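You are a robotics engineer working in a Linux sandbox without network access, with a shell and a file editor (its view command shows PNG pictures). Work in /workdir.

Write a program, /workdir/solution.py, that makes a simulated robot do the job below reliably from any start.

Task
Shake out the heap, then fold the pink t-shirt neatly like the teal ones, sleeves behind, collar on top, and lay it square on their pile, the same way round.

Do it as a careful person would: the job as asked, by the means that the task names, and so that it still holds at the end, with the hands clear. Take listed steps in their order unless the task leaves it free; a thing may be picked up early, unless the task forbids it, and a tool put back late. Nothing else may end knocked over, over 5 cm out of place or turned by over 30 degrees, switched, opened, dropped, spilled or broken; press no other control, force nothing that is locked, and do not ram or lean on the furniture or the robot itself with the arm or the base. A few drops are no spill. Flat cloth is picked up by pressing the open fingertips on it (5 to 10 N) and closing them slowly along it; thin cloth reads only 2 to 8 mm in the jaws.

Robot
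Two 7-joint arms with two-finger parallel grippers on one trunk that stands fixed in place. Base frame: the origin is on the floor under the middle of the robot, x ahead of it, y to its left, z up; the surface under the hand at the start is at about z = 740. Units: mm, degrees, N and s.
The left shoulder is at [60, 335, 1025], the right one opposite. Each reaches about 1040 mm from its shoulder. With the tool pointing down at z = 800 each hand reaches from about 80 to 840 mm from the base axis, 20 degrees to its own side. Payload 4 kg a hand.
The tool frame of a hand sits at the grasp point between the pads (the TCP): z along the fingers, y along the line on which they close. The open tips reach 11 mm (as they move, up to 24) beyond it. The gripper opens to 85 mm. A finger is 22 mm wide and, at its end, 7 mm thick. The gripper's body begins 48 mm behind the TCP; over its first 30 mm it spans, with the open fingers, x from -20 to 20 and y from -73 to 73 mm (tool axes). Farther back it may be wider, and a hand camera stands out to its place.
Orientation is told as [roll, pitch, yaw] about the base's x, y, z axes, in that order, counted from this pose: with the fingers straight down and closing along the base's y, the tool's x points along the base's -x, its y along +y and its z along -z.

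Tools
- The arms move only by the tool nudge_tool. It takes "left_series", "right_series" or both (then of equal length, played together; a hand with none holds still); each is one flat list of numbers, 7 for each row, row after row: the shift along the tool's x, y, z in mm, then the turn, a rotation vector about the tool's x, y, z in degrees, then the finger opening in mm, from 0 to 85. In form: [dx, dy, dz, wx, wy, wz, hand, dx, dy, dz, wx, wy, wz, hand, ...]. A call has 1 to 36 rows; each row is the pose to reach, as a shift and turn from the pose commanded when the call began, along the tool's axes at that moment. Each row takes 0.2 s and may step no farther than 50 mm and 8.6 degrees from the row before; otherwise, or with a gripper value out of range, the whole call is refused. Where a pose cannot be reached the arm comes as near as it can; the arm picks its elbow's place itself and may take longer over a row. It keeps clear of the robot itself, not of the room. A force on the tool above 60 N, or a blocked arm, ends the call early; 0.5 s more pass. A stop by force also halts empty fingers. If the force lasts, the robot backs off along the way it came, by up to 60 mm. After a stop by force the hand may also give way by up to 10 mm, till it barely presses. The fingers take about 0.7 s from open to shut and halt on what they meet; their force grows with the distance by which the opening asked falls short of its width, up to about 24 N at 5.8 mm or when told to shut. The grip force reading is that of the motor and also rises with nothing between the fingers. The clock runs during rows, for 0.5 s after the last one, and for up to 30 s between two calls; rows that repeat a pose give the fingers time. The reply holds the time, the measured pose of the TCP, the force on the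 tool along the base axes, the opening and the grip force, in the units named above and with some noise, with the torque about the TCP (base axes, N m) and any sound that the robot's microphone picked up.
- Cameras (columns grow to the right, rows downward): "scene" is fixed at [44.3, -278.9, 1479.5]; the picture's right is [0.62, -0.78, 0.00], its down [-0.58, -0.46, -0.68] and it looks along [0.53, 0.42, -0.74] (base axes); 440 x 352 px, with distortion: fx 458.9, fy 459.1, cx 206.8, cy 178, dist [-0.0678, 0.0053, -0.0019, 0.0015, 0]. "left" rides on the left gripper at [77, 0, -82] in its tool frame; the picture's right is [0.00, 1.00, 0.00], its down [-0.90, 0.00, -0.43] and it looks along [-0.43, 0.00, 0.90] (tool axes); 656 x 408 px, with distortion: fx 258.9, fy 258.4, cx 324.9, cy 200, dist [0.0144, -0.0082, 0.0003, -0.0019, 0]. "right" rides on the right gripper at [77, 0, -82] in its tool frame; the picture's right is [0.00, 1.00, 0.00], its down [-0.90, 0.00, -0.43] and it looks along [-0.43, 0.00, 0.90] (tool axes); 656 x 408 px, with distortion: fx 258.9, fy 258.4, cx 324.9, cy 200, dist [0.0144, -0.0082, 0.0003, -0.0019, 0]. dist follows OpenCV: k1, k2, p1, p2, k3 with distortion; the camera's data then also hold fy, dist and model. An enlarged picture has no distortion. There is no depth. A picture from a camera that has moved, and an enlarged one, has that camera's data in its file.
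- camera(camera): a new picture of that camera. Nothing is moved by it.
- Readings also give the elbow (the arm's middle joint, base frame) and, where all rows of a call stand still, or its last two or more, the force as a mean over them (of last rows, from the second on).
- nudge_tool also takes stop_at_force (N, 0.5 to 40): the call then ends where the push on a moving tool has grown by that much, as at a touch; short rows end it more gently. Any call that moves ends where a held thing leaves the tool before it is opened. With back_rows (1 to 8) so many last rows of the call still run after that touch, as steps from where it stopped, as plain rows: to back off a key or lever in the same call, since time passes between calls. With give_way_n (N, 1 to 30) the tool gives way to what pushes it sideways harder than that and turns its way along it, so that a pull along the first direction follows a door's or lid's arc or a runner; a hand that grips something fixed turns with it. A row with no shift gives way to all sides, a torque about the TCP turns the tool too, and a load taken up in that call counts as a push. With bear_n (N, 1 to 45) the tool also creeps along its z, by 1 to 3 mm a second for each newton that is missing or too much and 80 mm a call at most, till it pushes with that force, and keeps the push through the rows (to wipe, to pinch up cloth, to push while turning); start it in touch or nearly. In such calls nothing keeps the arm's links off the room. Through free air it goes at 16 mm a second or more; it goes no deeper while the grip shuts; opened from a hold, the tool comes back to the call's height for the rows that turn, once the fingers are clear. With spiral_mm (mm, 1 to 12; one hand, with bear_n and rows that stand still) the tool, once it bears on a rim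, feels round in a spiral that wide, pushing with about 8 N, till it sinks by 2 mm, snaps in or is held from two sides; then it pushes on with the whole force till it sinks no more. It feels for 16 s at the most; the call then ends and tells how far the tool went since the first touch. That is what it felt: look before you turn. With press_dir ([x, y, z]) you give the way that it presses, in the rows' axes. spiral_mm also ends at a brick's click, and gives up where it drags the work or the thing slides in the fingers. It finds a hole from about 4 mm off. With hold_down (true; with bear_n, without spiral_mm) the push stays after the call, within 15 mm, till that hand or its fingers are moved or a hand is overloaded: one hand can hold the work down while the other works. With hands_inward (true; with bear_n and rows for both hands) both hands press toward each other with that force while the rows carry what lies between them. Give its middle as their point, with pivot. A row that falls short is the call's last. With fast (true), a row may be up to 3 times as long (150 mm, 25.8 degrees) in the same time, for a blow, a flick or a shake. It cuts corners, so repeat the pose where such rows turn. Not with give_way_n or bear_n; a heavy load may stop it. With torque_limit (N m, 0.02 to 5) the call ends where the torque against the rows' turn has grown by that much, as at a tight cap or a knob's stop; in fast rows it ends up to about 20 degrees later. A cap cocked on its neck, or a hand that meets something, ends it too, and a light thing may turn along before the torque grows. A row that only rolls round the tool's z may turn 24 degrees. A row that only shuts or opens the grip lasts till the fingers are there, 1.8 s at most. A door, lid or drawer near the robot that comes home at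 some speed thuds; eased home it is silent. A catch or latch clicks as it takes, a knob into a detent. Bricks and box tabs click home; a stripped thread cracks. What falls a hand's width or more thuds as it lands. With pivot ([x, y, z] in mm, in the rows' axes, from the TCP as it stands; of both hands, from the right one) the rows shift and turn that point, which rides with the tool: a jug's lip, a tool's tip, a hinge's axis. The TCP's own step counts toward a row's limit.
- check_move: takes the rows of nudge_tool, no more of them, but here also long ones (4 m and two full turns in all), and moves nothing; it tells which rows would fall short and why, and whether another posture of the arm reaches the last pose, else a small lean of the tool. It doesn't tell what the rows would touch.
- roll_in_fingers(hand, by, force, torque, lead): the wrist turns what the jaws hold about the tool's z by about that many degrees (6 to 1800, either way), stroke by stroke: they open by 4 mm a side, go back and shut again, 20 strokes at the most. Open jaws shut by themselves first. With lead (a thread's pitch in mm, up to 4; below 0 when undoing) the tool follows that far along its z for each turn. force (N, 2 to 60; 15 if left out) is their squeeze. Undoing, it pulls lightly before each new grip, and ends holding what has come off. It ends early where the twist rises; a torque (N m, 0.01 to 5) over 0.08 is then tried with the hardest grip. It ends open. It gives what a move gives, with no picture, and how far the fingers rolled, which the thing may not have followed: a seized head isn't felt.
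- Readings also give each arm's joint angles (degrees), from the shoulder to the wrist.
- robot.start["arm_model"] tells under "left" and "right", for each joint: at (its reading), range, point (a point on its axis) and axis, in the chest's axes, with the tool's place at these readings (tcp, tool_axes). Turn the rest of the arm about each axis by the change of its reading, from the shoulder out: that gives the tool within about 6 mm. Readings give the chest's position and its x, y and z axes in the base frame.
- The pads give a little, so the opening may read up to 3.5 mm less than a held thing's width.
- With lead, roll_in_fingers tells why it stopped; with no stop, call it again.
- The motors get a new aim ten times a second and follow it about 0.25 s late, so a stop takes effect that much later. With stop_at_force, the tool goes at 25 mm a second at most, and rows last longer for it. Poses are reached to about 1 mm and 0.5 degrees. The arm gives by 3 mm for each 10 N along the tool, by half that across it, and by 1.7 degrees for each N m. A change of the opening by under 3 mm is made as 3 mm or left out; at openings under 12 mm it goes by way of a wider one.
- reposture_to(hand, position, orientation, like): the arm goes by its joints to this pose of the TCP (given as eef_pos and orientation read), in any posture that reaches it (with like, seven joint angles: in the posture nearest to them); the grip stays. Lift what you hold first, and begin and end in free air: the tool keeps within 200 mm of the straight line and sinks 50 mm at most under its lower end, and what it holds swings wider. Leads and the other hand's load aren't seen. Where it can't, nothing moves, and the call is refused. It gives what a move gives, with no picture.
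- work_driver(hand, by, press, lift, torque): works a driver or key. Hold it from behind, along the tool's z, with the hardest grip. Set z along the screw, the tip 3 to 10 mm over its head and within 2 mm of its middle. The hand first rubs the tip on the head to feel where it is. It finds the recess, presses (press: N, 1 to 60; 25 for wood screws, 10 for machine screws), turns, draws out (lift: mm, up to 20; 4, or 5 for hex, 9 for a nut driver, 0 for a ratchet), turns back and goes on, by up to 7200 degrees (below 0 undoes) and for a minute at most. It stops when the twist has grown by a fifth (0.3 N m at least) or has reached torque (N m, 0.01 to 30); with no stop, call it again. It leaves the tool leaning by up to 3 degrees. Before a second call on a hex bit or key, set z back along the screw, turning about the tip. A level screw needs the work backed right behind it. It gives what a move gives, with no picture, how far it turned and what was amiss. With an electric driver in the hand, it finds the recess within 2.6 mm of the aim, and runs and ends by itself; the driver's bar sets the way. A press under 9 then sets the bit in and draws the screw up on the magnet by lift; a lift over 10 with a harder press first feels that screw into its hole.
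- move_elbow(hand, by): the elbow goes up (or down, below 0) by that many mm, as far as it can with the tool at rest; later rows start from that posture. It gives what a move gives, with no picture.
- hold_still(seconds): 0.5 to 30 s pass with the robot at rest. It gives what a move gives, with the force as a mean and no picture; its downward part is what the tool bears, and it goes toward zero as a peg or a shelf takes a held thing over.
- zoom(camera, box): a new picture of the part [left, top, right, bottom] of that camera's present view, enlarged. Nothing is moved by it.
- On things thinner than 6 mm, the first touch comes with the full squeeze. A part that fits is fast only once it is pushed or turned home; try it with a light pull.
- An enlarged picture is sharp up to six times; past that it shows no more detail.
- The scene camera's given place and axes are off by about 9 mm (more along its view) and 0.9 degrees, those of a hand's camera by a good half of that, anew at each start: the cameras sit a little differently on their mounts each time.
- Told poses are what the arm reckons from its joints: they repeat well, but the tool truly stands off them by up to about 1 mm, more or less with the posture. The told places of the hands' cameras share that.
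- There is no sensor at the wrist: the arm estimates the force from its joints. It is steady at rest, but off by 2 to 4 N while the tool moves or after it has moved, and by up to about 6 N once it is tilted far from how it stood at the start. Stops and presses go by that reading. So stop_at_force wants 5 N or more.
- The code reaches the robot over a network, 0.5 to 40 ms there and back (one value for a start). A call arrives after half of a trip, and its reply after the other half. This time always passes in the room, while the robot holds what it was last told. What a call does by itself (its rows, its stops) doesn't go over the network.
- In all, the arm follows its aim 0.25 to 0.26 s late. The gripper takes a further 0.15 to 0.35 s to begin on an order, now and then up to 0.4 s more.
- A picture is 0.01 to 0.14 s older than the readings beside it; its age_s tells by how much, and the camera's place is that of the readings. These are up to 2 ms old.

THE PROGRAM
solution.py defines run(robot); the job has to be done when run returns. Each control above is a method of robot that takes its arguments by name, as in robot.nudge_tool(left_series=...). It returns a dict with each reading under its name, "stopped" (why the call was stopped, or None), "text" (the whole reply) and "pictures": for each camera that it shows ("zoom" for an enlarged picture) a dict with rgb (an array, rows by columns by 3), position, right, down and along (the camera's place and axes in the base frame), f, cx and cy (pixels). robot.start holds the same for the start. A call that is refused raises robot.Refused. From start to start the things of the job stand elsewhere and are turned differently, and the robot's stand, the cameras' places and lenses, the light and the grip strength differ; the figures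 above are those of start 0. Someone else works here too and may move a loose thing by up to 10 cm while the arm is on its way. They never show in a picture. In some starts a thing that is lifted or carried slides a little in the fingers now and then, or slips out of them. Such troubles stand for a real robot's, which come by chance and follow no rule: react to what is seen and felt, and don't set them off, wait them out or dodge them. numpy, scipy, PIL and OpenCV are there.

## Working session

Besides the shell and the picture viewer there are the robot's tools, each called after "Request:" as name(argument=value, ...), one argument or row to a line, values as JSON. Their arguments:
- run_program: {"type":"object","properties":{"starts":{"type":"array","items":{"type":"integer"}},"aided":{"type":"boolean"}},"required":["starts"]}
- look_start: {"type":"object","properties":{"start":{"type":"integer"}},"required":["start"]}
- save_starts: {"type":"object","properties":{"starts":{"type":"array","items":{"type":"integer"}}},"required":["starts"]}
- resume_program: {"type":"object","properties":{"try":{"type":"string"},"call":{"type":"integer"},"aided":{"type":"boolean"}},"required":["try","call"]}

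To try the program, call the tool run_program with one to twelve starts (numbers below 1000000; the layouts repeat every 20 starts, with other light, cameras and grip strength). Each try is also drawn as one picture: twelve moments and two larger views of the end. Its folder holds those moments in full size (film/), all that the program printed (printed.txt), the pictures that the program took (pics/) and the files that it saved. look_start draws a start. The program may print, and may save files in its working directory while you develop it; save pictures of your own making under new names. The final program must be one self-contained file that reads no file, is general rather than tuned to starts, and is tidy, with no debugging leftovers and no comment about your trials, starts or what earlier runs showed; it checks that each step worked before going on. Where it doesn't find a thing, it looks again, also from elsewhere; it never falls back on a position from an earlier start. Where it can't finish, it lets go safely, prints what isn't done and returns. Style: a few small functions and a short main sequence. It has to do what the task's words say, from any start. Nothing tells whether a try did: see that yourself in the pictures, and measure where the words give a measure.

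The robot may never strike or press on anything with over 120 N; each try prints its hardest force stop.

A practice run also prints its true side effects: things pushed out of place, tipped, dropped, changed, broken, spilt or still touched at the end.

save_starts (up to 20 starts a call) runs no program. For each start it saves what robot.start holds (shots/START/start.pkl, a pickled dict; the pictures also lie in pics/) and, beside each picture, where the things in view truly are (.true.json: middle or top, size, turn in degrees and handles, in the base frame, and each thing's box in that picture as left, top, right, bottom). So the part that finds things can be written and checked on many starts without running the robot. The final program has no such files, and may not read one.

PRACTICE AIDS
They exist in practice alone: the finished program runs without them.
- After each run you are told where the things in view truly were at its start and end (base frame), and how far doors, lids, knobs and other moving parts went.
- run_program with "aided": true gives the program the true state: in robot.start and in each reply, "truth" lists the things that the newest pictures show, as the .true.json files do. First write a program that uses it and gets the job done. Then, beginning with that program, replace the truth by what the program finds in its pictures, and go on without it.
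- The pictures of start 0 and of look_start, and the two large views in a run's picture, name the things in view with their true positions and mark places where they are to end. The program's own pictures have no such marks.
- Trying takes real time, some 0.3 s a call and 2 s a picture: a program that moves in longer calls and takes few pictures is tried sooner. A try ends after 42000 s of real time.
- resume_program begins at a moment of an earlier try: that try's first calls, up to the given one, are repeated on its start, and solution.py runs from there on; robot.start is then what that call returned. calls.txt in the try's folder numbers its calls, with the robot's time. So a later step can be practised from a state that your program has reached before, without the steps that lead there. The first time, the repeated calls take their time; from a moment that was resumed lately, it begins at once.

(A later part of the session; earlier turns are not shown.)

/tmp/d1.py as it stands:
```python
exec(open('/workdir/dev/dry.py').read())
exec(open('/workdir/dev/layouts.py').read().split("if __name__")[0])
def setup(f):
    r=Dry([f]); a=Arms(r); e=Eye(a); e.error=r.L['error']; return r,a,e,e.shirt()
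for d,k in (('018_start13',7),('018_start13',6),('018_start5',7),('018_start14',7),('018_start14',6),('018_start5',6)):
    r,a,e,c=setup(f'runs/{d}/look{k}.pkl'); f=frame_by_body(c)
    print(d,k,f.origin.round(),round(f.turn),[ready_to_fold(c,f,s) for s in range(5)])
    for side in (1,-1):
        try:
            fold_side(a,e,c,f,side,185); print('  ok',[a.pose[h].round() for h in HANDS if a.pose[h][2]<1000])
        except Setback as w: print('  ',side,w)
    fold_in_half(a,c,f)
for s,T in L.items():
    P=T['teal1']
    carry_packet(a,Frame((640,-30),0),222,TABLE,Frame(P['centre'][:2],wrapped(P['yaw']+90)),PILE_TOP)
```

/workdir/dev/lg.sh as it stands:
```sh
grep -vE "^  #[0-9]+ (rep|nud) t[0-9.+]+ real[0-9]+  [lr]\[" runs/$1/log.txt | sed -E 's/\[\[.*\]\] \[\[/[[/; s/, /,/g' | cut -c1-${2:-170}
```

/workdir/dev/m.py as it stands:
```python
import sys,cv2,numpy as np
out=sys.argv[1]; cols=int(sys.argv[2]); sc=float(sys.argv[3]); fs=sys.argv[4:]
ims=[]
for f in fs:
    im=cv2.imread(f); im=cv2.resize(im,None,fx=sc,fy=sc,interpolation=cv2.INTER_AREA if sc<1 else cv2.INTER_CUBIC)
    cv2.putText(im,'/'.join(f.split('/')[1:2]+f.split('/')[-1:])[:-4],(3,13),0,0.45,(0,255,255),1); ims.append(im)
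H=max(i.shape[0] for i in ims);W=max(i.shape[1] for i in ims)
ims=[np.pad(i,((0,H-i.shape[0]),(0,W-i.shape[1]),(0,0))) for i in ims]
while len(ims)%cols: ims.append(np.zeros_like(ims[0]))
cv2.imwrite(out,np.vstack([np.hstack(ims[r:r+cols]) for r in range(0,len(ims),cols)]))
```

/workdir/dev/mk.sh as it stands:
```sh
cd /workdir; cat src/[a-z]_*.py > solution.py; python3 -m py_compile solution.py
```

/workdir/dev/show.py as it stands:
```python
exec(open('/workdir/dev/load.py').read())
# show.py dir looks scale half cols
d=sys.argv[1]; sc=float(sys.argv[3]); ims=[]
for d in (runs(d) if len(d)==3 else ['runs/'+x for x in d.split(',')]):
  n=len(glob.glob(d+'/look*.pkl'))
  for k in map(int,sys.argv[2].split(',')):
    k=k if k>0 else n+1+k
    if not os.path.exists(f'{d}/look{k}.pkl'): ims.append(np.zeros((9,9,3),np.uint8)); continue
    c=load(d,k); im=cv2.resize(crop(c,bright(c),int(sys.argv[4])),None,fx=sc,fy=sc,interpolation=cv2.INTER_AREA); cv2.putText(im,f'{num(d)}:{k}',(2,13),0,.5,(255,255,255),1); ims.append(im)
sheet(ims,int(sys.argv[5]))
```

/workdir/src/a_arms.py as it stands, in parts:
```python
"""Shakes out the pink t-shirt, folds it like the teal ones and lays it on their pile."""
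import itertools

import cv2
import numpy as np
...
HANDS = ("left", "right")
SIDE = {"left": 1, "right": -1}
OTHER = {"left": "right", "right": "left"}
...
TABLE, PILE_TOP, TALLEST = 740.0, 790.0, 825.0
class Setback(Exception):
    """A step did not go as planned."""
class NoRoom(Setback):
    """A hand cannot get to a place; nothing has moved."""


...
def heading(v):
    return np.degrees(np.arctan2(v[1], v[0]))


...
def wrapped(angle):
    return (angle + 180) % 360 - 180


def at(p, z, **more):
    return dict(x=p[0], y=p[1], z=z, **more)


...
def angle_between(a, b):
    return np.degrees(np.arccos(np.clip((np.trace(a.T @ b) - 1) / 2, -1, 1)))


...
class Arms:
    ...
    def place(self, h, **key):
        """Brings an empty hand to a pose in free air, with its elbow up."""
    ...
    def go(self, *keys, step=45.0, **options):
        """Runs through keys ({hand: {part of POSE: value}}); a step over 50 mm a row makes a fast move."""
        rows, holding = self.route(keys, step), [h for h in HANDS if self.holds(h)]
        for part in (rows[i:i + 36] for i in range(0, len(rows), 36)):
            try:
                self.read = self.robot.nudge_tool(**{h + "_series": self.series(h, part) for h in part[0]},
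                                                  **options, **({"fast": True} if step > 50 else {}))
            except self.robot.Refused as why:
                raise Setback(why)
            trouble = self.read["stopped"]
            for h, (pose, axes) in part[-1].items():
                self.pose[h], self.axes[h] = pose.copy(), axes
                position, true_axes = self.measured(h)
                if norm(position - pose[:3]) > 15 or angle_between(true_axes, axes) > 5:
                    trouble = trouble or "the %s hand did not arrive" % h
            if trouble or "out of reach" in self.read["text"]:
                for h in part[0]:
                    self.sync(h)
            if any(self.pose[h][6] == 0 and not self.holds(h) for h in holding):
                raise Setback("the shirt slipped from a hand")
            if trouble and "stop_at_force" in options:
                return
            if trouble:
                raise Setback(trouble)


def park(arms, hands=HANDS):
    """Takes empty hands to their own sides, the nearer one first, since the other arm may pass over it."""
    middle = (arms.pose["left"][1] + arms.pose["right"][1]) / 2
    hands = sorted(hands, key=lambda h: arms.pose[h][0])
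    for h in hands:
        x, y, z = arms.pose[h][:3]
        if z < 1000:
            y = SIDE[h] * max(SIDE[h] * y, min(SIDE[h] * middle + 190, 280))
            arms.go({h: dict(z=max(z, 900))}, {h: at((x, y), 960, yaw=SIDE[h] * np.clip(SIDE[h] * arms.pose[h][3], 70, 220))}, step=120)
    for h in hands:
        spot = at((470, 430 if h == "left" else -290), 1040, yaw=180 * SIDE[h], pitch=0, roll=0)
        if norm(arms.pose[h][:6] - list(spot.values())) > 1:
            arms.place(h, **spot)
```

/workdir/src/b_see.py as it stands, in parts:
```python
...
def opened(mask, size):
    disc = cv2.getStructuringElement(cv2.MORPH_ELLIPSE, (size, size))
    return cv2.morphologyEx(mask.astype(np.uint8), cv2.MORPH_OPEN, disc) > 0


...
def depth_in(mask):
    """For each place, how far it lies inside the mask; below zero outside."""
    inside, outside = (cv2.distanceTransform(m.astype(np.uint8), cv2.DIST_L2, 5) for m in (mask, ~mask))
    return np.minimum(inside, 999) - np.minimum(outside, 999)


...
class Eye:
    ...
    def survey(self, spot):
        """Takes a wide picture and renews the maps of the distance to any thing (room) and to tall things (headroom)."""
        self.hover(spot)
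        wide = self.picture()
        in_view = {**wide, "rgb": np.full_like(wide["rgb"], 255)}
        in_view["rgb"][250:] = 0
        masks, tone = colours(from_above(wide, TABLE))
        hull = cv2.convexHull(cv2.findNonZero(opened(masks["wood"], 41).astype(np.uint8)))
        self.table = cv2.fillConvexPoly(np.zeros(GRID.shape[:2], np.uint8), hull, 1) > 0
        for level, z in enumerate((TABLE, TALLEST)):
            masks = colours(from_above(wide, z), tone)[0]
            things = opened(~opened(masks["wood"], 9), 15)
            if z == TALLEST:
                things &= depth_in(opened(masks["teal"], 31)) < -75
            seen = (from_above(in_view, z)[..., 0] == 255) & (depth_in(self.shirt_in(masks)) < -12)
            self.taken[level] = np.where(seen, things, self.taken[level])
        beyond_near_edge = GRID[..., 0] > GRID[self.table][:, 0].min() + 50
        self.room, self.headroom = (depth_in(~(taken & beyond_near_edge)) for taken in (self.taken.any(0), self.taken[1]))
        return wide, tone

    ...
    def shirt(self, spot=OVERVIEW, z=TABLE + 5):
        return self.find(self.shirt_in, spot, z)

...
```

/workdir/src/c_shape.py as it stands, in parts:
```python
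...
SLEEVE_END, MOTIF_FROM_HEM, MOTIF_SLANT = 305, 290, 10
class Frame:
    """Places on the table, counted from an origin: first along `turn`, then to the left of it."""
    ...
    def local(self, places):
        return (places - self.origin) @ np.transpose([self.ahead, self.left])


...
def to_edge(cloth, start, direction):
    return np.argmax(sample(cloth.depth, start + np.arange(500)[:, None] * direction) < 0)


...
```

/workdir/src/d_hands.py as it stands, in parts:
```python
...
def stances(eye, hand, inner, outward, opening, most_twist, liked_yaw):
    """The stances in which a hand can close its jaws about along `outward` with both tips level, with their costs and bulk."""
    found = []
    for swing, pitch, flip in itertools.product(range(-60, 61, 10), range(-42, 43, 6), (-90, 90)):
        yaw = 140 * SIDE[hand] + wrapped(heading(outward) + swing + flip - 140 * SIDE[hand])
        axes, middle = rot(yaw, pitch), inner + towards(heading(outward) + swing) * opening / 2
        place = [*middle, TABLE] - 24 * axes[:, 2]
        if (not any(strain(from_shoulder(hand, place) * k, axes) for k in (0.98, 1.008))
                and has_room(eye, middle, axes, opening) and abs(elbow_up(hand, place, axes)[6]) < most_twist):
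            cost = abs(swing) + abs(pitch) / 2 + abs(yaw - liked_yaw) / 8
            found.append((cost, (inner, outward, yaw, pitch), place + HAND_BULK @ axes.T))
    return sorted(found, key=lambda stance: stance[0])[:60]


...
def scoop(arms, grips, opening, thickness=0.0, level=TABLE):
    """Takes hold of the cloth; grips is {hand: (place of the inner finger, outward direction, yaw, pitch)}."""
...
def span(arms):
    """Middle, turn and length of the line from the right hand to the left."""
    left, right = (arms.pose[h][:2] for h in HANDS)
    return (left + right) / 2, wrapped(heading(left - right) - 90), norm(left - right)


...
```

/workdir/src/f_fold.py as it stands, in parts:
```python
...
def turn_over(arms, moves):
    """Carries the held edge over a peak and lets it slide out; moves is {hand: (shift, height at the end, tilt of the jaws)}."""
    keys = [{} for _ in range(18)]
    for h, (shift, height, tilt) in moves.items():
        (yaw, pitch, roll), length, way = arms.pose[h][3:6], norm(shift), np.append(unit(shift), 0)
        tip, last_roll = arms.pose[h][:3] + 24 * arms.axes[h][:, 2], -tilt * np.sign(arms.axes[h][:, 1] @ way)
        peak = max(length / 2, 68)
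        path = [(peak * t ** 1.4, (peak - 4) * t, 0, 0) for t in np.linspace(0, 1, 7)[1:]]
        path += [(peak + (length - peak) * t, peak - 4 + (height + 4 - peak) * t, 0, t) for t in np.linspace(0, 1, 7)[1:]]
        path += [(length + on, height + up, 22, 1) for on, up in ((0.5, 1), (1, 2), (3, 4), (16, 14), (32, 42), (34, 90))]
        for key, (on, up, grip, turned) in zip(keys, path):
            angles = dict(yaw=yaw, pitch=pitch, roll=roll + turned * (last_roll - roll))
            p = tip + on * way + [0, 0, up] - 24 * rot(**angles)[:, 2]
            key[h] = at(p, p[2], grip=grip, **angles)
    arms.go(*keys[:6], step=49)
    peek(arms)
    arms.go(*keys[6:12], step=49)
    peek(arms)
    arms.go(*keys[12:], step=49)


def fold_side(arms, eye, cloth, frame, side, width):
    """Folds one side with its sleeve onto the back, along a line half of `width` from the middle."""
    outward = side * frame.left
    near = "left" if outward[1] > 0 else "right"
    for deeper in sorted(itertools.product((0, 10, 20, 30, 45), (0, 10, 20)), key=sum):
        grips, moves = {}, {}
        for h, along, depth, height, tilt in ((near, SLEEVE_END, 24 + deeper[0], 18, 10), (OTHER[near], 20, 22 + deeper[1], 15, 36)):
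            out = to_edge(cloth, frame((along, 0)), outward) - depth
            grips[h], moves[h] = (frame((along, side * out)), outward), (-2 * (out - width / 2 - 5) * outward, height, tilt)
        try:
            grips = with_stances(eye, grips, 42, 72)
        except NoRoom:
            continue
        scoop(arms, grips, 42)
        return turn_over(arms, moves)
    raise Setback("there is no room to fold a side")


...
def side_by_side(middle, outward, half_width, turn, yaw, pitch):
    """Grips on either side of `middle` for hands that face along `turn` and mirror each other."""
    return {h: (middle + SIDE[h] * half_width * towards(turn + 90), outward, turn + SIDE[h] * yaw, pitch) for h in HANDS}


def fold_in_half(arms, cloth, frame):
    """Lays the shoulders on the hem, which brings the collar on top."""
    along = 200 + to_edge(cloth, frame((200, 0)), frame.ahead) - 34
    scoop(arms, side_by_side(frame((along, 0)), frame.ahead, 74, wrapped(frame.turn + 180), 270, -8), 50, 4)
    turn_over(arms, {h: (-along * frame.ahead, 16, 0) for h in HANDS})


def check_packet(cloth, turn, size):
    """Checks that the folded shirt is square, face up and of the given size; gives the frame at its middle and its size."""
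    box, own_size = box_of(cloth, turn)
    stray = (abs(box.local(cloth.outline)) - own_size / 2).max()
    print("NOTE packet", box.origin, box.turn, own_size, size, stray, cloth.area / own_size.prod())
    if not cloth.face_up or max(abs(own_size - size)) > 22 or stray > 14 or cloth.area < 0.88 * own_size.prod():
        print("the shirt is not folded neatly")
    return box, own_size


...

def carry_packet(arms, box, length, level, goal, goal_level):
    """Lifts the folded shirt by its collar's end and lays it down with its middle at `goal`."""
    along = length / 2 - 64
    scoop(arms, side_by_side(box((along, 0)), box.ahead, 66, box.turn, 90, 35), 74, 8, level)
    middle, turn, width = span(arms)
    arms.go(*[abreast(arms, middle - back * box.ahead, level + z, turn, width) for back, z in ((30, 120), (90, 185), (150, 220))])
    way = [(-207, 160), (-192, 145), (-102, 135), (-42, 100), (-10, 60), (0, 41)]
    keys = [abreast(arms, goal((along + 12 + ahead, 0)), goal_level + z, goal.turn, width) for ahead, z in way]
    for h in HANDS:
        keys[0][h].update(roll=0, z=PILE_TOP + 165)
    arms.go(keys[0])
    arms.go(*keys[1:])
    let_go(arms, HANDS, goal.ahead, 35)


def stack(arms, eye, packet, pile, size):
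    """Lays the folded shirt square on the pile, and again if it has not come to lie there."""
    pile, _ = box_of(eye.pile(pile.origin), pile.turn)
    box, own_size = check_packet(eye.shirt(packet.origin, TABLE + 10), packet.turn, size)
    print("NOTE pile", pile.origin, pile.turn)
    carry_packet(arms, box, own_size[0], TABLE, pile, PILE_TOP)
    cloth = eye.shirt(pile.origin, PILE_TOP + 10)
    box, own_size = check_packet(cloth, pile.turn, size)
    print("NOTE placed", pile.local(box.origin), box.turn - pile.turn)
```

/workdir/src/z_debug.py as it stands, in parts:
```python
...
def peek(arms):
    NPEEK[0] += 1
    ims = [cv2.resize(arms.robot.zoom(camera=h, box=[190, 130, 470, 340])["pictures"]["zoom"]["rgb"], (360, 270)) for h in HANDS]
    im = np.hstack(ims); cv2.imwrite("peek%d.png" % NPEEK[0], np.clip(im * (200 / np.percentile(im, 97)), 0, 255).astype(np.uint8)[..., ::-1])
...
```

View /workdir/view/a.png

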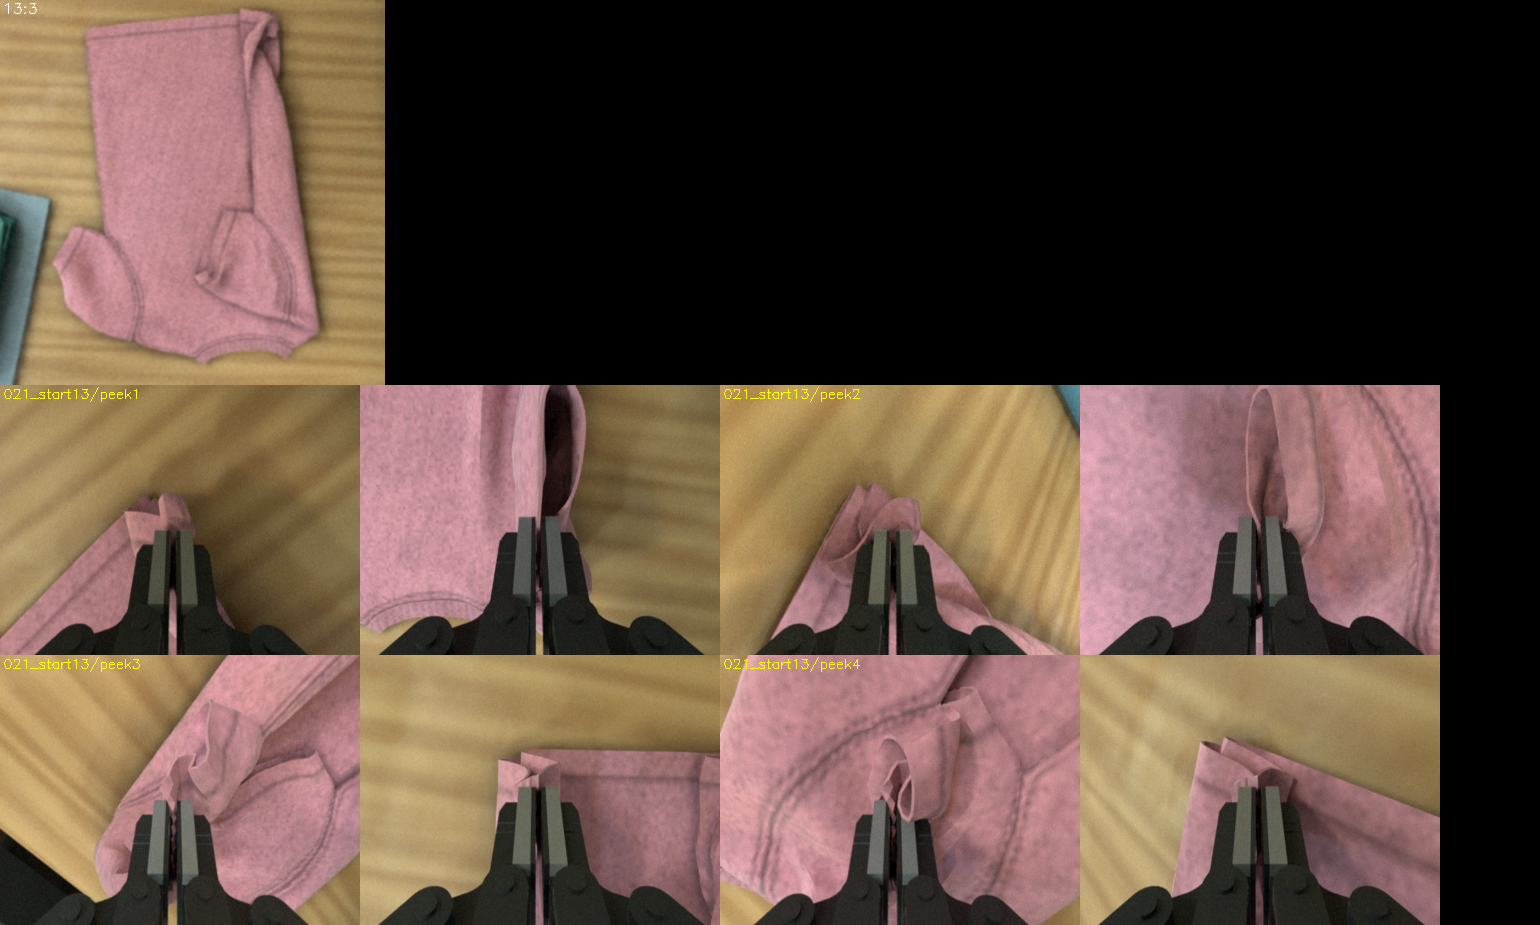

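```bash
cd /workdir; grep -E "^  #" runs/021_start13/log.txt | sed -n '14,44p' | sed -E 's/real[0-9]+ //; s/, /,/g; s/STOP.{100}/STOP/' | cut -c1-150; ls runs/021_start13/film | tail -3
```

```text
  #20 nud t332+1.8  l[707,-78,829] w2.9 F[-1,0,2] e157 q7=2 r[427,-128,874] w2.4 F[1,1,0] e-228 q7=-29
  #23 nud t334+2.5  l[715,-51,776] w2.4 F[-1,-1,0] e286 q7=36 r[420,-9,781] w1.9 F[-2,1,2] e-72 q7=-51
  #26 nud t336+1.8  l[714,-16,865] w22.4 F[-2,0,-1] e316 q7=34 r[417,25,872] w22.1 F[0,0,0] e-101 q7=-51
  #27 nud t338+1.9  r[417,-185,961] w22.1 F[-1,0,1] e-261 q7=-34
  #28 nud t339+1.2  l[713,191,962] w22.4 F[0,-1,-1] e430 q7=41
  #29 rep t342+2.8  r[470,-289,1040] w22.1 F[0,0,1] e-323 q7=-5
  #30 rep t346+3.8  l[470,429,1040] w22.4 F[0,0,0] e365 q7=13
  #31 rep t350+4.1  l[390,-30,1245] w22.4 F[0,0,-1] e228 q7=-54
  #32 nud t352+1.7  l[390,-29,1245] w84.8 F[0,0,-1] e228 q7=-54
  #35 rep t357+5.1  l[470,430,1040] w84.8 F[0,1,0] e361 q7=14
  #36 rep t360+3.4  r[693,152,930] w22.1 F[-1,0,1] e-84 q7=-41
  #37 rep t365+4.8  l[400,178,930] w84.8 F[0,0,0] e285 q7=-69
  #38 nud t367+2.1  l[400,177,865] w42.4 F[0,0,0] e267 q7=-69 r[692,152,865] w41.9 F[0,-1,0] e-74 q7=-42
  #39 nud t370+2.5  l[415,163,767] w3.2 F[-2,2,13] e225 q7=-69 r[694,132,768] w2.4 F[-1,0,5] e-76 q7=-45
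  #40 nud t371+1.7  l[424,62,860] w3.2 F[0,1,0] e198 q7=-80 r[700,63,828] w2.4 F[-1,0,0] e-127 q7=-40
  #43 nud t374+2.5  l[436,-42,780] w3.2 F[1,2,1] e92 q7=-88 r[705,32,775] w2.4 F[1,0,0] e-361 q7=-2
  #46 nud t376+1.8  l[440,-75,870] w22.1 F[1,1,-1] e95 q7=-90 r[708,-2,865] w22.4 F[2,-2,0] e-389 q7=-2
  #47 nud t378+2.1  l[440,150,960] w22.1 F[0,0,-1] e240 q7=-67
  #48 nud t379+1.3 STOPm after the r[708,-165,944] w22.4 F[1,-1,0] e-500 q7=7
  #49 nud t381+2.3  l[440,152,960] w30.1 F[0,0,-1] e241 q7=-67 r[709,-166,945] w30.4 F[1,-1,0] e-500 q7=6
  #50 nud t382+0.9  l[440,184,960] w30.1 F[2,-2,0] e256 q7=-64
  #51 nud t383+1.1 STOPpose is now r[704,-163,951] w30.4 F[2,1,0] e-499 q7=8
  #52 nud t384+1.1  l[439,184,960] w30.1 F[2,0,0] e255 q7=-64 r[704,-164,951] w30.4 F[2,1,0] e-499 q7=8
  #53 rep t385+0.9  l[439,183,960] w30.1 F[2,1,0] e260 q7=-65
  #54 rep t389+3.6  r[704,-163,951] w30.4 F[2,-1,0] e-345 q7=44
  #55 nud t390+0.9  l[439,200,960] w30.1 F[0,0,0] e266 q7=-63
  #56 nud t391+1.0  r[704,-180,960] w30.4 F[2,0,0] e-353 q7=44
  #57 rep t396+4.6  l[470,430,1040] w30.1 F[0,1,0] e362 q7=14
  #58 rep t399+3.2  r[470,-290,1040] w30.4 F[0,1,2] e-324 q7=-4
09_385s.png
10_385s.png
11_399s.png
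```

```bash
cd /workdir; python3 - <<'E'
s=open('src/f_fold.py').read()
s=s.replace("path += [(length + on, height + up, 22, 1) for on, up in ((0.5, 1), (1, 2), (3, 4), (16, 14), (32, 42), (34, 90))]",
"path += [(length + on, height + up, 22, min(1, 1.5 - up / 60)) for on, up in ((0.5, 1), (1, 2), (3, 4), (16, 14), (32, 42), (34, 90))]")
s=s.replace("(near, SLEEVE_END, 24 + deeper[0], 18, 10), (OTHER[near], 20, 22 + deeper[1], 15, 36)","(near, SLEEVE_END, 24 + deeper[0], 18, 0), (OTHER[near], 55, 22 + deeper[1], 15, 20)")
s=s.replace("    arms.go(*keys[:6], step=49)\n    peek(arms)\n    arms.go(*keys[6:12], step=49)\n","    arms.go(*keys[:12], step=49)\n")
open('src/f_fold.py','w').write(s)
s=open('src/d_hands.py').read()
s=s.replace("cost = abs(swing) + abs(pitch) / 2 +","cost = abs(swing) + abs(pitch) / 3 +")
open('src/d_hands.py','w').write(s)
E
cat > dev/stack.py <<'E'
import cv2,numpy as np,sys
I=[cv2.imread(f) for f in sys.argv[1:]]; W=max(i.shape[1] for i in I)
cv2.imwrite('/workdir/view/a.png',np.vstack([np.pad(i,((0,0),(0,W-i.shape[1]),(0,0))) for i in I]))
E
sh dev/mk.sh; time python3 /tmp/d1.py 2>&1 | cut -c1-170 | head -40
```

```text
018_start13 7 [730.  -8.] -176 [np.True_, np.True_, np.True_, np.True_, np.True_]
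  ok [array([664., -26., 869., 155.,  36.,   0.,  22.]), array([ 417.,   20.,  872., -175.,   12.,    0.,   22.])]
  ok [array([428., -65., 870., 225.,   0.,   0.,  22.]), array([ 666.,    6.,  869., -175.,   18.,    0.,   22.])]
018_start13 6 [723.  -5.] -175 [np.True_, np.True_, np.True_, np.True_, np.True_]
  ok [array([659., -25., 869., 155.,  30.,   0.,  22.]), array([ 410.,   12.,  872., -175.,   12.,    0.,   22.])]
  ok [array([424., -82., 871., 245.,  -6.,   0.,  22.]), array([ 659.,   11.,  869., -175.,   18.,    0.,   22.])]
018_start5 7 [737.   2.] 179 [np.True_, np.True_, np.True_, np.True_, np.True_]
  ok [array([674.,  -5., 869., 130.,  30.,   0.,  22.]), array([ 428.,   46.,  872., -180.,   12.,    0.,   22.])]
  ok [array([432., -35., 870., 180.,   0.,   0.,  22.]), array([ 673.,   22.,  869., -180.,   24.,    0.,   22.])]
018_start14 7 [745. -19.] -178 [np.False_, np.False_, np.False_, np.True_, np.True_]
  ok [array([680., -35., 869., 153.,  30.,   0.,  22.]), array([ 437.,  -20.,  871., -177.,    6.,    0.,   22.])]
  ok [array([440., -43., 870., 183.,   0.,   0.,  22.]), array([ 679.,   -2.,  869., -177.,   24.,    0.,   22.])]
018_start14 6 [729. -28.] 179 [np.True_, np.True_, np.True_, np.True_, np.True_]
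  ok [array([661., -39., 869., 150.,  36.,   0.,  22.]), array([ 424.,   28.,  870., -180.,    0.,    0.,   22.])]
  ok [array([423., -64., 870., 140.,   0.,   0.,  22.]), array([ 667.,   -8.,  869., -180.,   18.,    0.,   22.])]
018_start5 6 [740.  49.] -173 [np.False_, np.False_, np.True_, np.True_, np.True_]
  ok [array([679.,  16., 869., 188.,  24.,   0.,  22.]), array([ 430.,   27.,  872., -172.,   12.,    0.,   22.])]
  ok [array([440.,  -8., 870., 188.,   0.,   0.,  22.]), array([ 673.,   65.,  869., -172.,   24.,    0.,   22.])]
real	0m6.173s
user	0m6.175s
sys	0m0.309s
```

```bash
cd /workdir; python3 - <<'E'
s=open('src/b_see.py').read()
s=s.replace('''                things &= depth_in(opened(masks["teal"], 31)) < -75
''','''                things &= (depth_in(self.taken[0]) > -12) & (depth_in(opened(masks["teal"], 31)) < -75)
''')
open('src/b_see.py','w').write(s)
E
sh dev/mk.sh; python3 /tmp/d1.py 2>&1 | cut -c1-170 | grep ok | sed -E 's/array//g; s/ +/ /g'
```

```text
 ok [([664., -33., 869., 185., 30., 0., 22.]), ([ 417., 20., 872., -175., 12., 0., 22.])]
 ok [([428., -65., 870., 225., 0., 0., 22.]), ([ 666., 6., 869., -175., 18., 0., 22.])]
 ok [([658., -31., 869., 185., 30., 0., 22.]), ([ 410., 12., 872., -175., 12., 0., 22.])]
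 ok [([424., -82., 871., 245., -6., 0., 22.]), ([ 659., 11., 869., -175., 18., 0., 22.])]
 ok [([671., -10., 869., 160., 30., 0., 22.]), ([ 428., 46., 872., -180., 12., 0., 22.])]
 ok [([432., -35., 870., 180., 0., 0., 22.]), ([ 673., 22., 869., -180., 24., 0., 22.])]
 ok [([679., -39., 869., 173., 30., 0., 22.]), ([ 437., -20., 871., -177., 6., 0., 22.])]
 ok [([440., -43., 870., 183., 0., 0., 22.]), ([ 679., -2., 869., -177., 24., 0., 22.])]
 ok [([662., -46., 869., 180., 30., 0., 22.]), ([ 424., 28., 870., -180., 0., 0., 22.])]
 ok [([423., -64., 870., 140., 0., 0., 22.]), ([ 667., -8., 869., -180., 18., 0., 22.])]
 ok [([679., 16., 869., 188., 24., 0., 22.]), ([ 435., 28., 870., -172., 0., 0., 22.])]
 ok [([440., -8., 870., 188., 0., 0., 22.]), ([ 673., 65., 869., -172., 24., 0., 22.])]
```

Request:
resume_program(
  try="018_start13",
  call=121,
  aided=true,
)

```text
start 13: the program ran to its end; ended at 349 s after 36 calls; force stops 0; side effects: none; picture: runs/022_start13/film.png
truly, at the start (base frame, mm): pink t-shirt middle [481.0, -35.0, 768.0], its own corners (two of the hem, then the upper outer ends) [[420.0, -9.0, 742.0], [438.0, -99.0, 742.0], [465.0, -130.0, 741.0], [447.0, 52.0, 741.0]], the middle of its top edge [577.0, -68.0, 742.0], 20% lying open; folded teal t-shirt middle [404.0, 338.0, 779.0], turned -100.0 degrees; folded teal t-shirt middle [414.0, 335.0, 758.0], turned -102.0 degrees; ironing pad middle [410.0, 342.0, 744.0], turned -101.0 degrees; washing tub middle [707.0, -375.0, 780.0], turned -179.0 degrees
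truly, at the end (base frame, mm): pink t-shirt middle [503.0, -2.0, 746.0], its own corners (two of the hem, then the upper outer ends) [[719.0, 146.0, 743.0], [725.0, -39.0, 754.0], [389.0, -6.0, 756.0], [395.0, 167.0, 741.0]], the middle of its top edge [310.0, -37.0, 742.0], 75% lying open; folded teal t-shirt middle [404.0, 338.0, 779.0], turned -100.0 degrees; folded teal t-shirt middle [414.0, 335.0, 758.0], turned -102.0 degrees; ironing pad middle [410.0, 342.0, 744.0], turned -101.0 degrees; washing tub middle [707.0, -375.0, 780.0], turned -179.0 degrees
```

```bash
cd /workdir; sh dev/lg.sh 022_start13; python3 dev/show.py 022 3,4,6,7 0.8 240 4; cp view/a.png view/b.png; python3 dev/m.py view/c.png 3 0.7 runs/022_start13/peek[1-6].png; python3 dev/stack.py view/b.png view/c.png
```

```text
LOOK 1 area 38 motif 0 open 0.99 [[350,157],[403,-275],[737,-168],[710,154]] 767.00
NOTE pile [404,339] -10.00 [222,185]
LOOK 2 area 149 motif 0 open 0.99 [[350,157],[403,-275],[737,-168],[710,154]] 767.00
SCOOP right [440,-241] -86 [-176,12] left [684,-154] -86 [184,30]
  #24 nud t339+0.8 real1  right hand out of reach,approached as far as the arm can: row 1 (row 1: the arm would meet the other arm; short by 26.0 mm and 0.0 degrees) r[41
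SETBACK the right hand did not arrive
  #26 nud t341+0.7 real1  right hand out of reach,approached as far as the arm can: row 1 (row 1: the arm would meet the other arm; short by 26.0 mm and 0.0 degrees) r[41
While letting go: the right hand did not arrive
  #29 reposture_to REFUSED it found no way there; nothing moved
While letting go: it found no way there; nothing moved
  #31 reposture_to REFUSED it found no way there; nothing moved
While letting go: it found no way there; nothing moved
  #33 reposture_to REFUSED it found no way there; nothing moved
While letting go: it found no way there; nothing moved
  #33 nud t349+0.9 real1  right hand out of reach,approached as far as the arm can: row 1 (row 1: the arm would meet the other arm; short by 13.0 mm and 0.0 degrees) r[41
Traceback (most recent call last):
  File "solution.py",line 1029,in run
    _run(Spy(robot))
    ~~~~^^^^^^^^^^^^
  File "solution.py",line 936,in run
    park(arms)
    ~~~~^^^^^^
  File "solution.py",line 200,in park
    arms.go({h: dict(z=max(z,900))},{h: at((x,y),960,yaw=SIDE[h] * np.clip(SIDE[h] * arms.pose[h][3],70,220))},step=120)
    ~~~~~~~^^^^^^^^^^^^^^^^^^^^^^^^^^^^^^^^^^^^^^^^^^^^^^^^^^^^^^^^^^^^^^^^^^^^^^^^^^^^^^^^^^^^^^^^^^^^^^^^^^^^^^^^^^^^^^^^^^^^^
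  File "solution.py",line 189,in go
    raise Setback(trouble)
<run_path>.Setback: the right hand did not arrive
```

View /workdir/view/a.png

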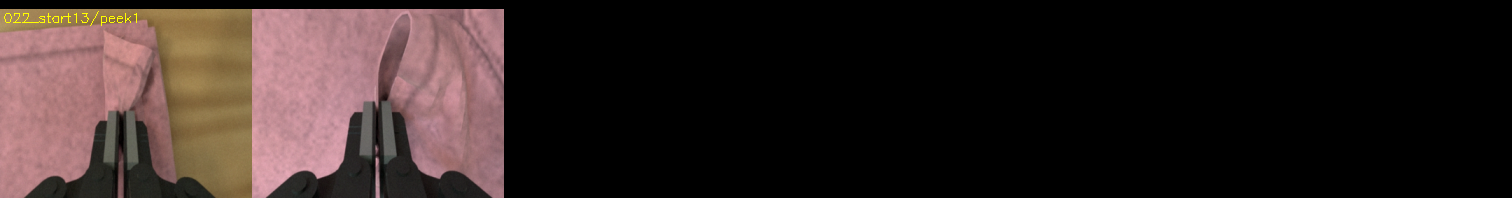

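```bash
cd /workdir; python3 - <<'E'
s=open('src/a_arms.py').read()
a=s.index('def park')
s=s[:a]+'''def park(arms, hands=HANDS):
    """Takes empty hands up and apart, each as far as the other arm lets it, and then to their own sides."""
    middle = (arms.pose["left"][1] + arms.pose["right"][1]) / 2
    hands = sorted(hands, key=lambda h: arms.pose[h][0])
    low = [h for h in hands[::-1] if arms.pose[h][2] < 1000]
    for h in low * 3:
        x, y, z, yaw = arms.pose[h][:4]
        aside = at((x, SIDE[h] * max(SIDE[h] * y, min(SIDE[h] * middle + 190, 280))), 960, yaw=SIDE[h] * np.clip(SIDE[h] * yaw, 70, 220))
        if h in low:
            with suppress(NoRoom):
                arms.go(*[{h: dict(z=880)}] * int(z < 860), {h: aside}, step=120)
                low.remove(h)
    for h in hands:
        spot = at((470, 430 if h == "left" else -290), 1040, yaw=180 * SIDE[h], pitch=0, roll=0)
        if norm(arms.pose[h][:6] - list(spot.values())) > 1:
            arms.place(h, **spot)
'''
s=s.replace("import itertools\n","import itertools\nfrom contextlib import suppress\n")
s=s.replace('"""A hand cannot get to a place; nothing has moved."""','"""A hand cannot get to a place."""')
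s=s.replace('''            trouble = self.read["stopped"]
''','''            stopped, short = self.read["stopped"], False
''').replace('''                if norm(position - pose[:3]) > 15 or angle_between(true_axes, axes) > 5:
                    trouble = trouble or "the %s hand did not arrive" % h
            if trouble or "out''','''                short |= norm(position - pose[:3]) > 15 or angle_between(true_axes, axes) > 5
            if stopped or short or "out''').replace('''            if trouble and "stop_at_force" in options:
                return
            if trouble:
                raise Setback(trouble)''','''            if stopped or short:
                if "stop_at_force" in options:
                    return
                raise Setback(stopped) if stopped else NoRoom("a hand did not arrive")''')
open('src/a_arms.py','w').write(s)
E
sh dev/mk.sh; python3 /tmp/d1.py 2>&1 | tail -2
```

```text
  ok [array([679.,  16., 869., 188.,  24.,   0.,  22.]), array([ 435.,   28.,  870., -172.,    0.,    0.,   22.])]
  ok [array([440.,  -8., 870., 188.,   0.,   0.,  22.]), array([ 673.,   65.,  869., -172.,   24.,    0.,   22.])]
```

Request:
resume_program(
  try="018_start13",
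  call=121,
  aided=true,
)

```text
start 13: the program ran to its end; ended at 497 s after 87 calls; force stops 0; side effects: none; picture: runs/023_start13/film.png
truly, at the start (base frame, mm): pink t-shirt middle [481.0, -35.0, 768.0], its own corners (two of the hem, then the upper outer ends) [[420.0, -9.0, 742.0], [438.0, -99.0, 742.0], [465.0, -130.0, 741.0], [447.0, 52.0, 741.0]], the middle of its top edge [577.0, -68.0, 742.0], 20% lying open; folded teal t-shirt middle [404.0, 338.0, 779.0], turned -100.0 degrees; folded teal t-shirt middle [414.0, 335.0, 758.0], turned -102.0 degrees; ironing pad middle [410.0, 342.0, 744.0], turned -101.0 degrees; washing tub middle [707.0, -375.0, 780.0], turned -179.0 degrees
truly, at the end (base frame, mm): pink t-shirt middle [385.0, 359.0, 806.0], its own corners (two of the hem, then the upper outer ends) [[473.0, 365.0, 793.0], [358.0, 303.0, 795.0], [401.0, 353.0, 806.0], [390.0, 424.0, 808.0]], the middle of its top edge [498.0, 312.0, 791.0], 28% lying open; folded teal t-shirt middle [404.0, 338.0, 779.0], turned -100.0 degrees; folded teal t-shirt middle [414.0, 335.0, 758.0], turned -102.0 degrees; ironing pad middle [410.0, 342.0, 744.0], turned -101.0 degrees; washing tub middle [707.0, -375.0, 780.0], turned -179.0 degrees
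```

```bash
cd /workdir; sh dev/lg.sh 023_start13; python3 dev/show.py 023 3,4,6,7 0.8 240 4; cp view/a.png view/b.png; python3 dev/m.py view/c.png 3 0.7 runs/023_start13/peek[1-6].png; python3 dev/stack.py view/b.png view/c.png
```

```text
LOOK 1 area 38 motif 0 open 0.99 [[350,157],[403,-275],[737,-168],[710,154]] 767.00
NOTE pile [404,339] -11.00 [222,185]
LOOK 2 area 149 motif 0 open 0.99 [[350,157],[403,-275],[737,-168],[710,154]] 767.00
SCOOP right [440,-241] -86 [-176,12] left [684,-153] -86 [184,30]
LOOK 3 area 114 motif 0 open 0.75 [[368,172],[324,-123],[743,-95],[718,151]] 768.00
NOTE sides 0.08 [92,93,94,96,95,94,94,94,95,95,97,96,97,96,94]
SCOOP left [419,166] 93 [223,0] right [672,125] 93 [-177,18]
  #40 nud t380+3.7 real65  left hand out of reach,approached as far as the arm can: row 7 (row 7: the arm would meet the other arm; short by 13.0 mm and 0.0 degrees) l[43
LOOK 4 area 78 motif 0 open 0.52 [[310,35],[325,-124],[745,-87],[720,89]] 783.00
NOTE sides 0.07 [89,91,93,94,95,95,96,96,97,98,99,98,99,98,95,99,99,98,97,96,94,92,90,89,87,84,84,82,82,80]
SCOOP left [340,37] -176 [274,-8] right [351,-111] -176 [-266,-8]
LOOK 5 area 38 motif 0 open 0.27 [[549,63],[567,-127],[769,-86],[725,86]] 779.00
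LOOK 6 area 40 motif 1940 open 0.27 [[549,63],[567,-127],[769,-86],[725,86]] 779.00
NOTE packet [663,-20] 8.50 [227,202] [222,185] 3.26 0.89
NOTE pile [404,338] -10.50
SCOOP left [702,53] 8 [98,35] right [722,-78] 8 [-82,35]
LOOK 7 area 40 motif 2276 open 0.28 [[277,323],[481,238],[526,368],[342,470]] 840.00
NOTE packet [400,347] -26.50 [243,200] [222,185] 1.99 0.84
the shirt is not folded neatly
NOTE placed [-5,8] -16.00
```

View /workdir/view/a.png

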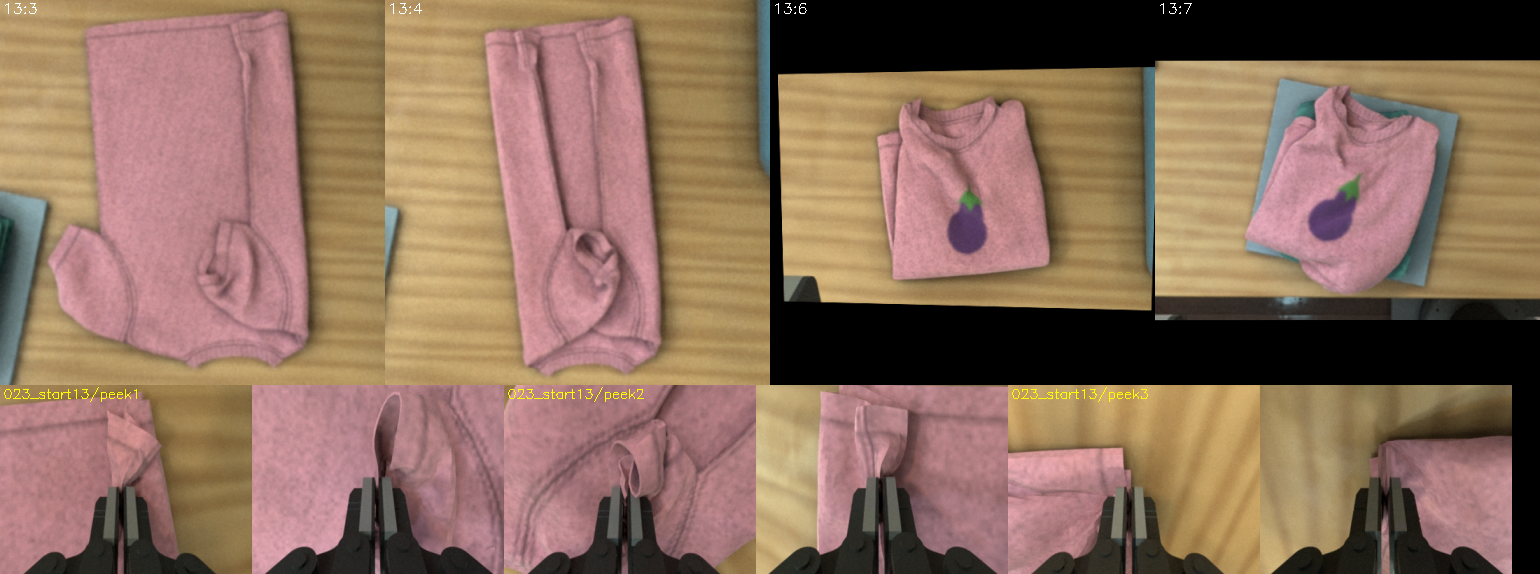

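```bash
cd /workdir; grep -A7 "SCOOP left .702" runs/023_start13/log.txt | cut -c1-150 | tail -4; python3 - <<'E'
s=open('src/f_fold.py').read()
s=s.replace('''        peak = max(length / 2, 68)
        path = [(peak * t ** 1.4, (peak - 4) * t, 0, 0) for t in np.linspace(0, 1, 7)[1:]]''','''        swing, peak = wrapped(2 * (yaw + 90 - heading(shift))) / 2, max(length / 2, 68)
        path = [(peak * t ** 1.4, (peak - 4) * t, 0, 0) for t in np.linspace(0, 1, 7)[1:]]''')
s=s.replace("angles = dict(yaw=yaw, pitch","angles = dict(yaw=yaw - 1.6 * swing * min(on / length, 1), pitch")
s=s.replace('''        for h, along, depth, height, tilt in ((near, SLEEVE_END, 24 + deeper[0], 18, 0), (OTHER[near], 55, 22 + deeper[1], 15, 20)):''',
'''        for h, along, depth, crease, height, tilt in ((near, SLEEVE_END, 22 + deeper[0], width / 2 + 4, 18, 0),
                                                      (OTHER[near], 55, 22 + deeper[1], width / 2 - 2, 15, 20)):''').replace("(-2 * (out - width / 2 - 5) * outward, height, tilt)","(-2 * (out - crease) * outward, height, tilt)")
a=s.index('def fold_in_half'); b=s.index('def check_packet')
s=s[:a]+'''def across_strip(cloth, frame, along):
    """The middle of the folded strip at `along`, and half of its width there."""
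    left, right = (to_edge(cloth, frame((along, 0)), side * frame.left) for side in (1, -1))
    return frame((along, (left - right) / 2)), (left + right) / 2


def fold_in_half(arms, cloth, frame):
    """Lays the shoulders on the hem, which brings the collar on top; gives the frame at the hem's middle."""
    along = 200 + to_edge(cloth, frame((200, 0)), frame.ahead) - 40
    (shoulders, half_width), (hem, _) = across_strip(cloth, frame, along), across_strip(cloth, frame, 16)
    turn = wrapped(frame.turn + 180)
    scoop(arms, side_by_side(shoulders, frame.ahead, half_width - 23, turn, 270, -8), 58, 4)
    turn_over(arms, {h: (hem - shoulders, 18, 0) for h in HANDS})
    return Frame(hem - 16 * frame.ahead, turn)


'''+s[b:]
s=s.replace('''    fold_in_half(arms, cloth, frame)
    return Frame(frame((85, 0)), frame.turn + 180)''','''    return fold_in_half(arms, cloth, frame)''')
s=s.replace("def carry_packet(arms, box, length, level,","def carry_packet(arms, box, along, level,").replace("    along = length / 2 - 64\n","").replace("66, box.turn, 90, 35), 74, 8, level)","62, box.turn, 90, 36), 80, 8, level)")
s=s.replace("def stack(arms, eye, packet, pile, size)","def stack(arms, eye, hem, pile, size)").replace("eye.shirt(packet.origin, TABLE + 10), packet.turn, size)","eye.shirt(hem((-90, 0)), TABLE + 12), hem.turn, size)").replace("carry_packet(arms, box, own_size[0], TABLE","carry_packet(arms, box, box.local(hem.origin)[0] - 44, TABLE")
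s=s.replace("    middle, turn, width = span(arms)\n","    peek(arms)\n    middle, turn, width = span(arms)\n").replace("    arms.go(*keys[1:])\n","    arms.go(*keys[1:])\n    peek(arms)\n")
open('src/f_fold.py','w').write(s)
E
sed -i 's/Frame((640,-30),0),222/Frame((640,-30),0),40/' /tmp/d1.py; sh dev/mk.sh; python3 /tmp/d1.py 2>&1 | sed -E 's/array//g; s/ +/ /g' | grep -v "^018" | head -20
```

```text
  #73 nud t463+1.4 real2  l[739, 65, 866] w74.4 F[0, -1, 0] e292 q7=84 r[761, -78, 865] w74.9 F[2, 1, 0] e-304 q7=108
  #74 nud t466+3.2 real57  l[702, 67, 769] w3.2 F[1, 0, 1] e300 q7=94 r[728, -90, 773] w7.7 F[3, 0, 5] e-299 q7=107
  #75 nud t468+2.1 real53  l[554, 44, 960] w3.2 F[0, 0, -1] e301 q7=89 r[578, -112, 961] w7.2 F[3, 2, 0] e-310 q7=106
  #76 nud t472+3.7 real89  l[275, 443, 956] w3.2 F[0, 0, 0] e436 q7=159 r[248, 286, 955] w6.7 F[-1, 0, 0] e-123 q7=37
 ok [([663., -19., 869., 184., 30., 0., 22.]), ([ 417., 24., 872., -176., 12., 0., 22.])]
 ok [([430., -71., 871., 154., -6., 0., 22.]), ([ 667., -8., 869., -176., 18., 0., 22.])]
 ok [([656., -17., 869., 184., 30., 0., 22.]), ([ 410., 16., 872., -176., 12., 0., 22.])]
 ok [([426., -90., 871., 148., -6., 0., 22.]), ([ 660., -2., 869., -176., 18., 0., 22.])]
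 ok [([671., -2., 869., 191., 30., 0., 22.]), ([ 428., 50., 872., -187., 12., 0., 22.])]
 ok [([432., -39., 870., 179., 0., 0., 22.]), ([ 673., 8., 869., -181., 24., 0., 22.])]
 ok [([678., -28., 869., 188., 30., 0., 22.]), ([ 437., -16., 871., -178., 6., 0., 22.])]
 ok [([441., -47., 870., 182., 0., 0., 22.]), ([ 680., -16., 869., -178., 24., 0., 22.])]
 ok [([662., -32., 869., 179., 30., 0., 22.]), ([ 424., 32., 870., -181., 0., 0., 22.])]
 ok [([425., -67., 871., 203., -6., 0., 22.]), ([ 666., -22., 869., -181., 18., 0., 22.])]
 ok [([677., 30., 869., 187., 24., 0., 22.]), ([ 435., 32., 870., -173., 0., 0., 22.])]
 ok [([440., -12., 870., 187., 0., 0., 22.]), ([ 675., 51., 869., -173., 24., 0., 22.])]
```

Request:
resume_program(
  try="018_start13",
  call=121,
  aided=true,
)

```text
start 13: the program ran to its end; ended at 408 s after 49 calls; force stops 0; side effects: none; picture: runs/024_start13/film.png
truly, at the start (base frame, mm): pink t-shirt middle [481.0, -35.0, 768.0], its own corners (two of the hem, then the upper outer ends) [[420.0, -9.0, 742.0], [438.0, -99.0, 742.0], [465.0, -130.0, 741.0], [447.0, 52.0, 741.0]], the middle of its top edge [577.0, -68.0, 742.0], 20% lying open; folded teal t-shirt middle [404.0, 338.0, 779.0], turned -100.0 degrees; folded teal t-shirt middle [414.0, 335.0, 758.0], turned -102.0 degrees; ironing pad middle [410.0, 342.0, 744.0], turned -101.0 degrees; washing tub middle [707.0, -375.0, 780.0], turned -179.0 degrees
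truly, at the end (base frame, mm): pink t-shirt middle [505.0, -29.0, 748.0], its own corners (two of the hem, then the upper outer ends) [[714.0, 21.0, 768.0], [725.0, -40.0, 763.0], [406.0, -27.0, 757.0], [417.0, -32.0, 768.0]], the middle of its top edge [311.0, -37.0, 742.0], 52% lying open; folded teal t-shirt middle [404.0, 338.0, 779.0], turned -100.0 degrees; folded teal t-shirt middle [414.0, 335.0, 758.0], turned -102.0 degrees; ironing pad middle [410.0, 342.0, 744.0], turned -101.0 degrees; washing tub middle [707.0, -375.0, 780.0], turned -179.0 degrees
```

```bash
cd /workdir; sh dev/lg.sh 024_start13; python3 dev/show.py 024 3,4,6,7 0.8 240 4; cp view/a.png view/b.png; python3 dev/m.py view/c.png 3 0.7 runs/024_start13/peek[1-6].png; python3 dev/stack.py view/b.png view/c.png
```

```text
LOOK 1 area 38 motif 0 open 0.99 [[350,157],[403,-275],[737,-168],[710,154]] 767.00
NOTE pile [404,339] -10.50 [222,185]
LOOK 2 area 149 motif 0 open 0.99 [[350,157],[403,-275],[737,-168],[710,154]] 767.00
SCOOP right [440,-242] -86 [-176,12] left [685,-154] -86 [184,30]
LOOK 3 area 115 motif 0 open 0.76 [[368,172],[323,-122],[737,-102],[717,149]] 771.00
NOTE sides 0.07 [93,94,95,96,95,96,97,96,97,97,98,98,97,97,96]
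SCOOP left [418,169] 93 [233,-6] right [671,123] 93 [-177,18]
  #40 nud t385+7.0 real132  left hand out of reach,approached as far as the arm can: row 6 (row 6: the arm would meet the other arm; short by 13.0 mm and 0.0 degrees) l[4
SETBACK a hand did not arrive
  #42 nud t388+1.9 real2 STOP stopped in row 3 (right hand): the arm was blocked (forearm on something outside); the commanded pose is now t r[670,-206,954] w30.4 F[2,1,-
While letting go: stopped in row 3 (right hand): the arm was blocked (forearm on something outside); the commanded pose is now the measured one
```

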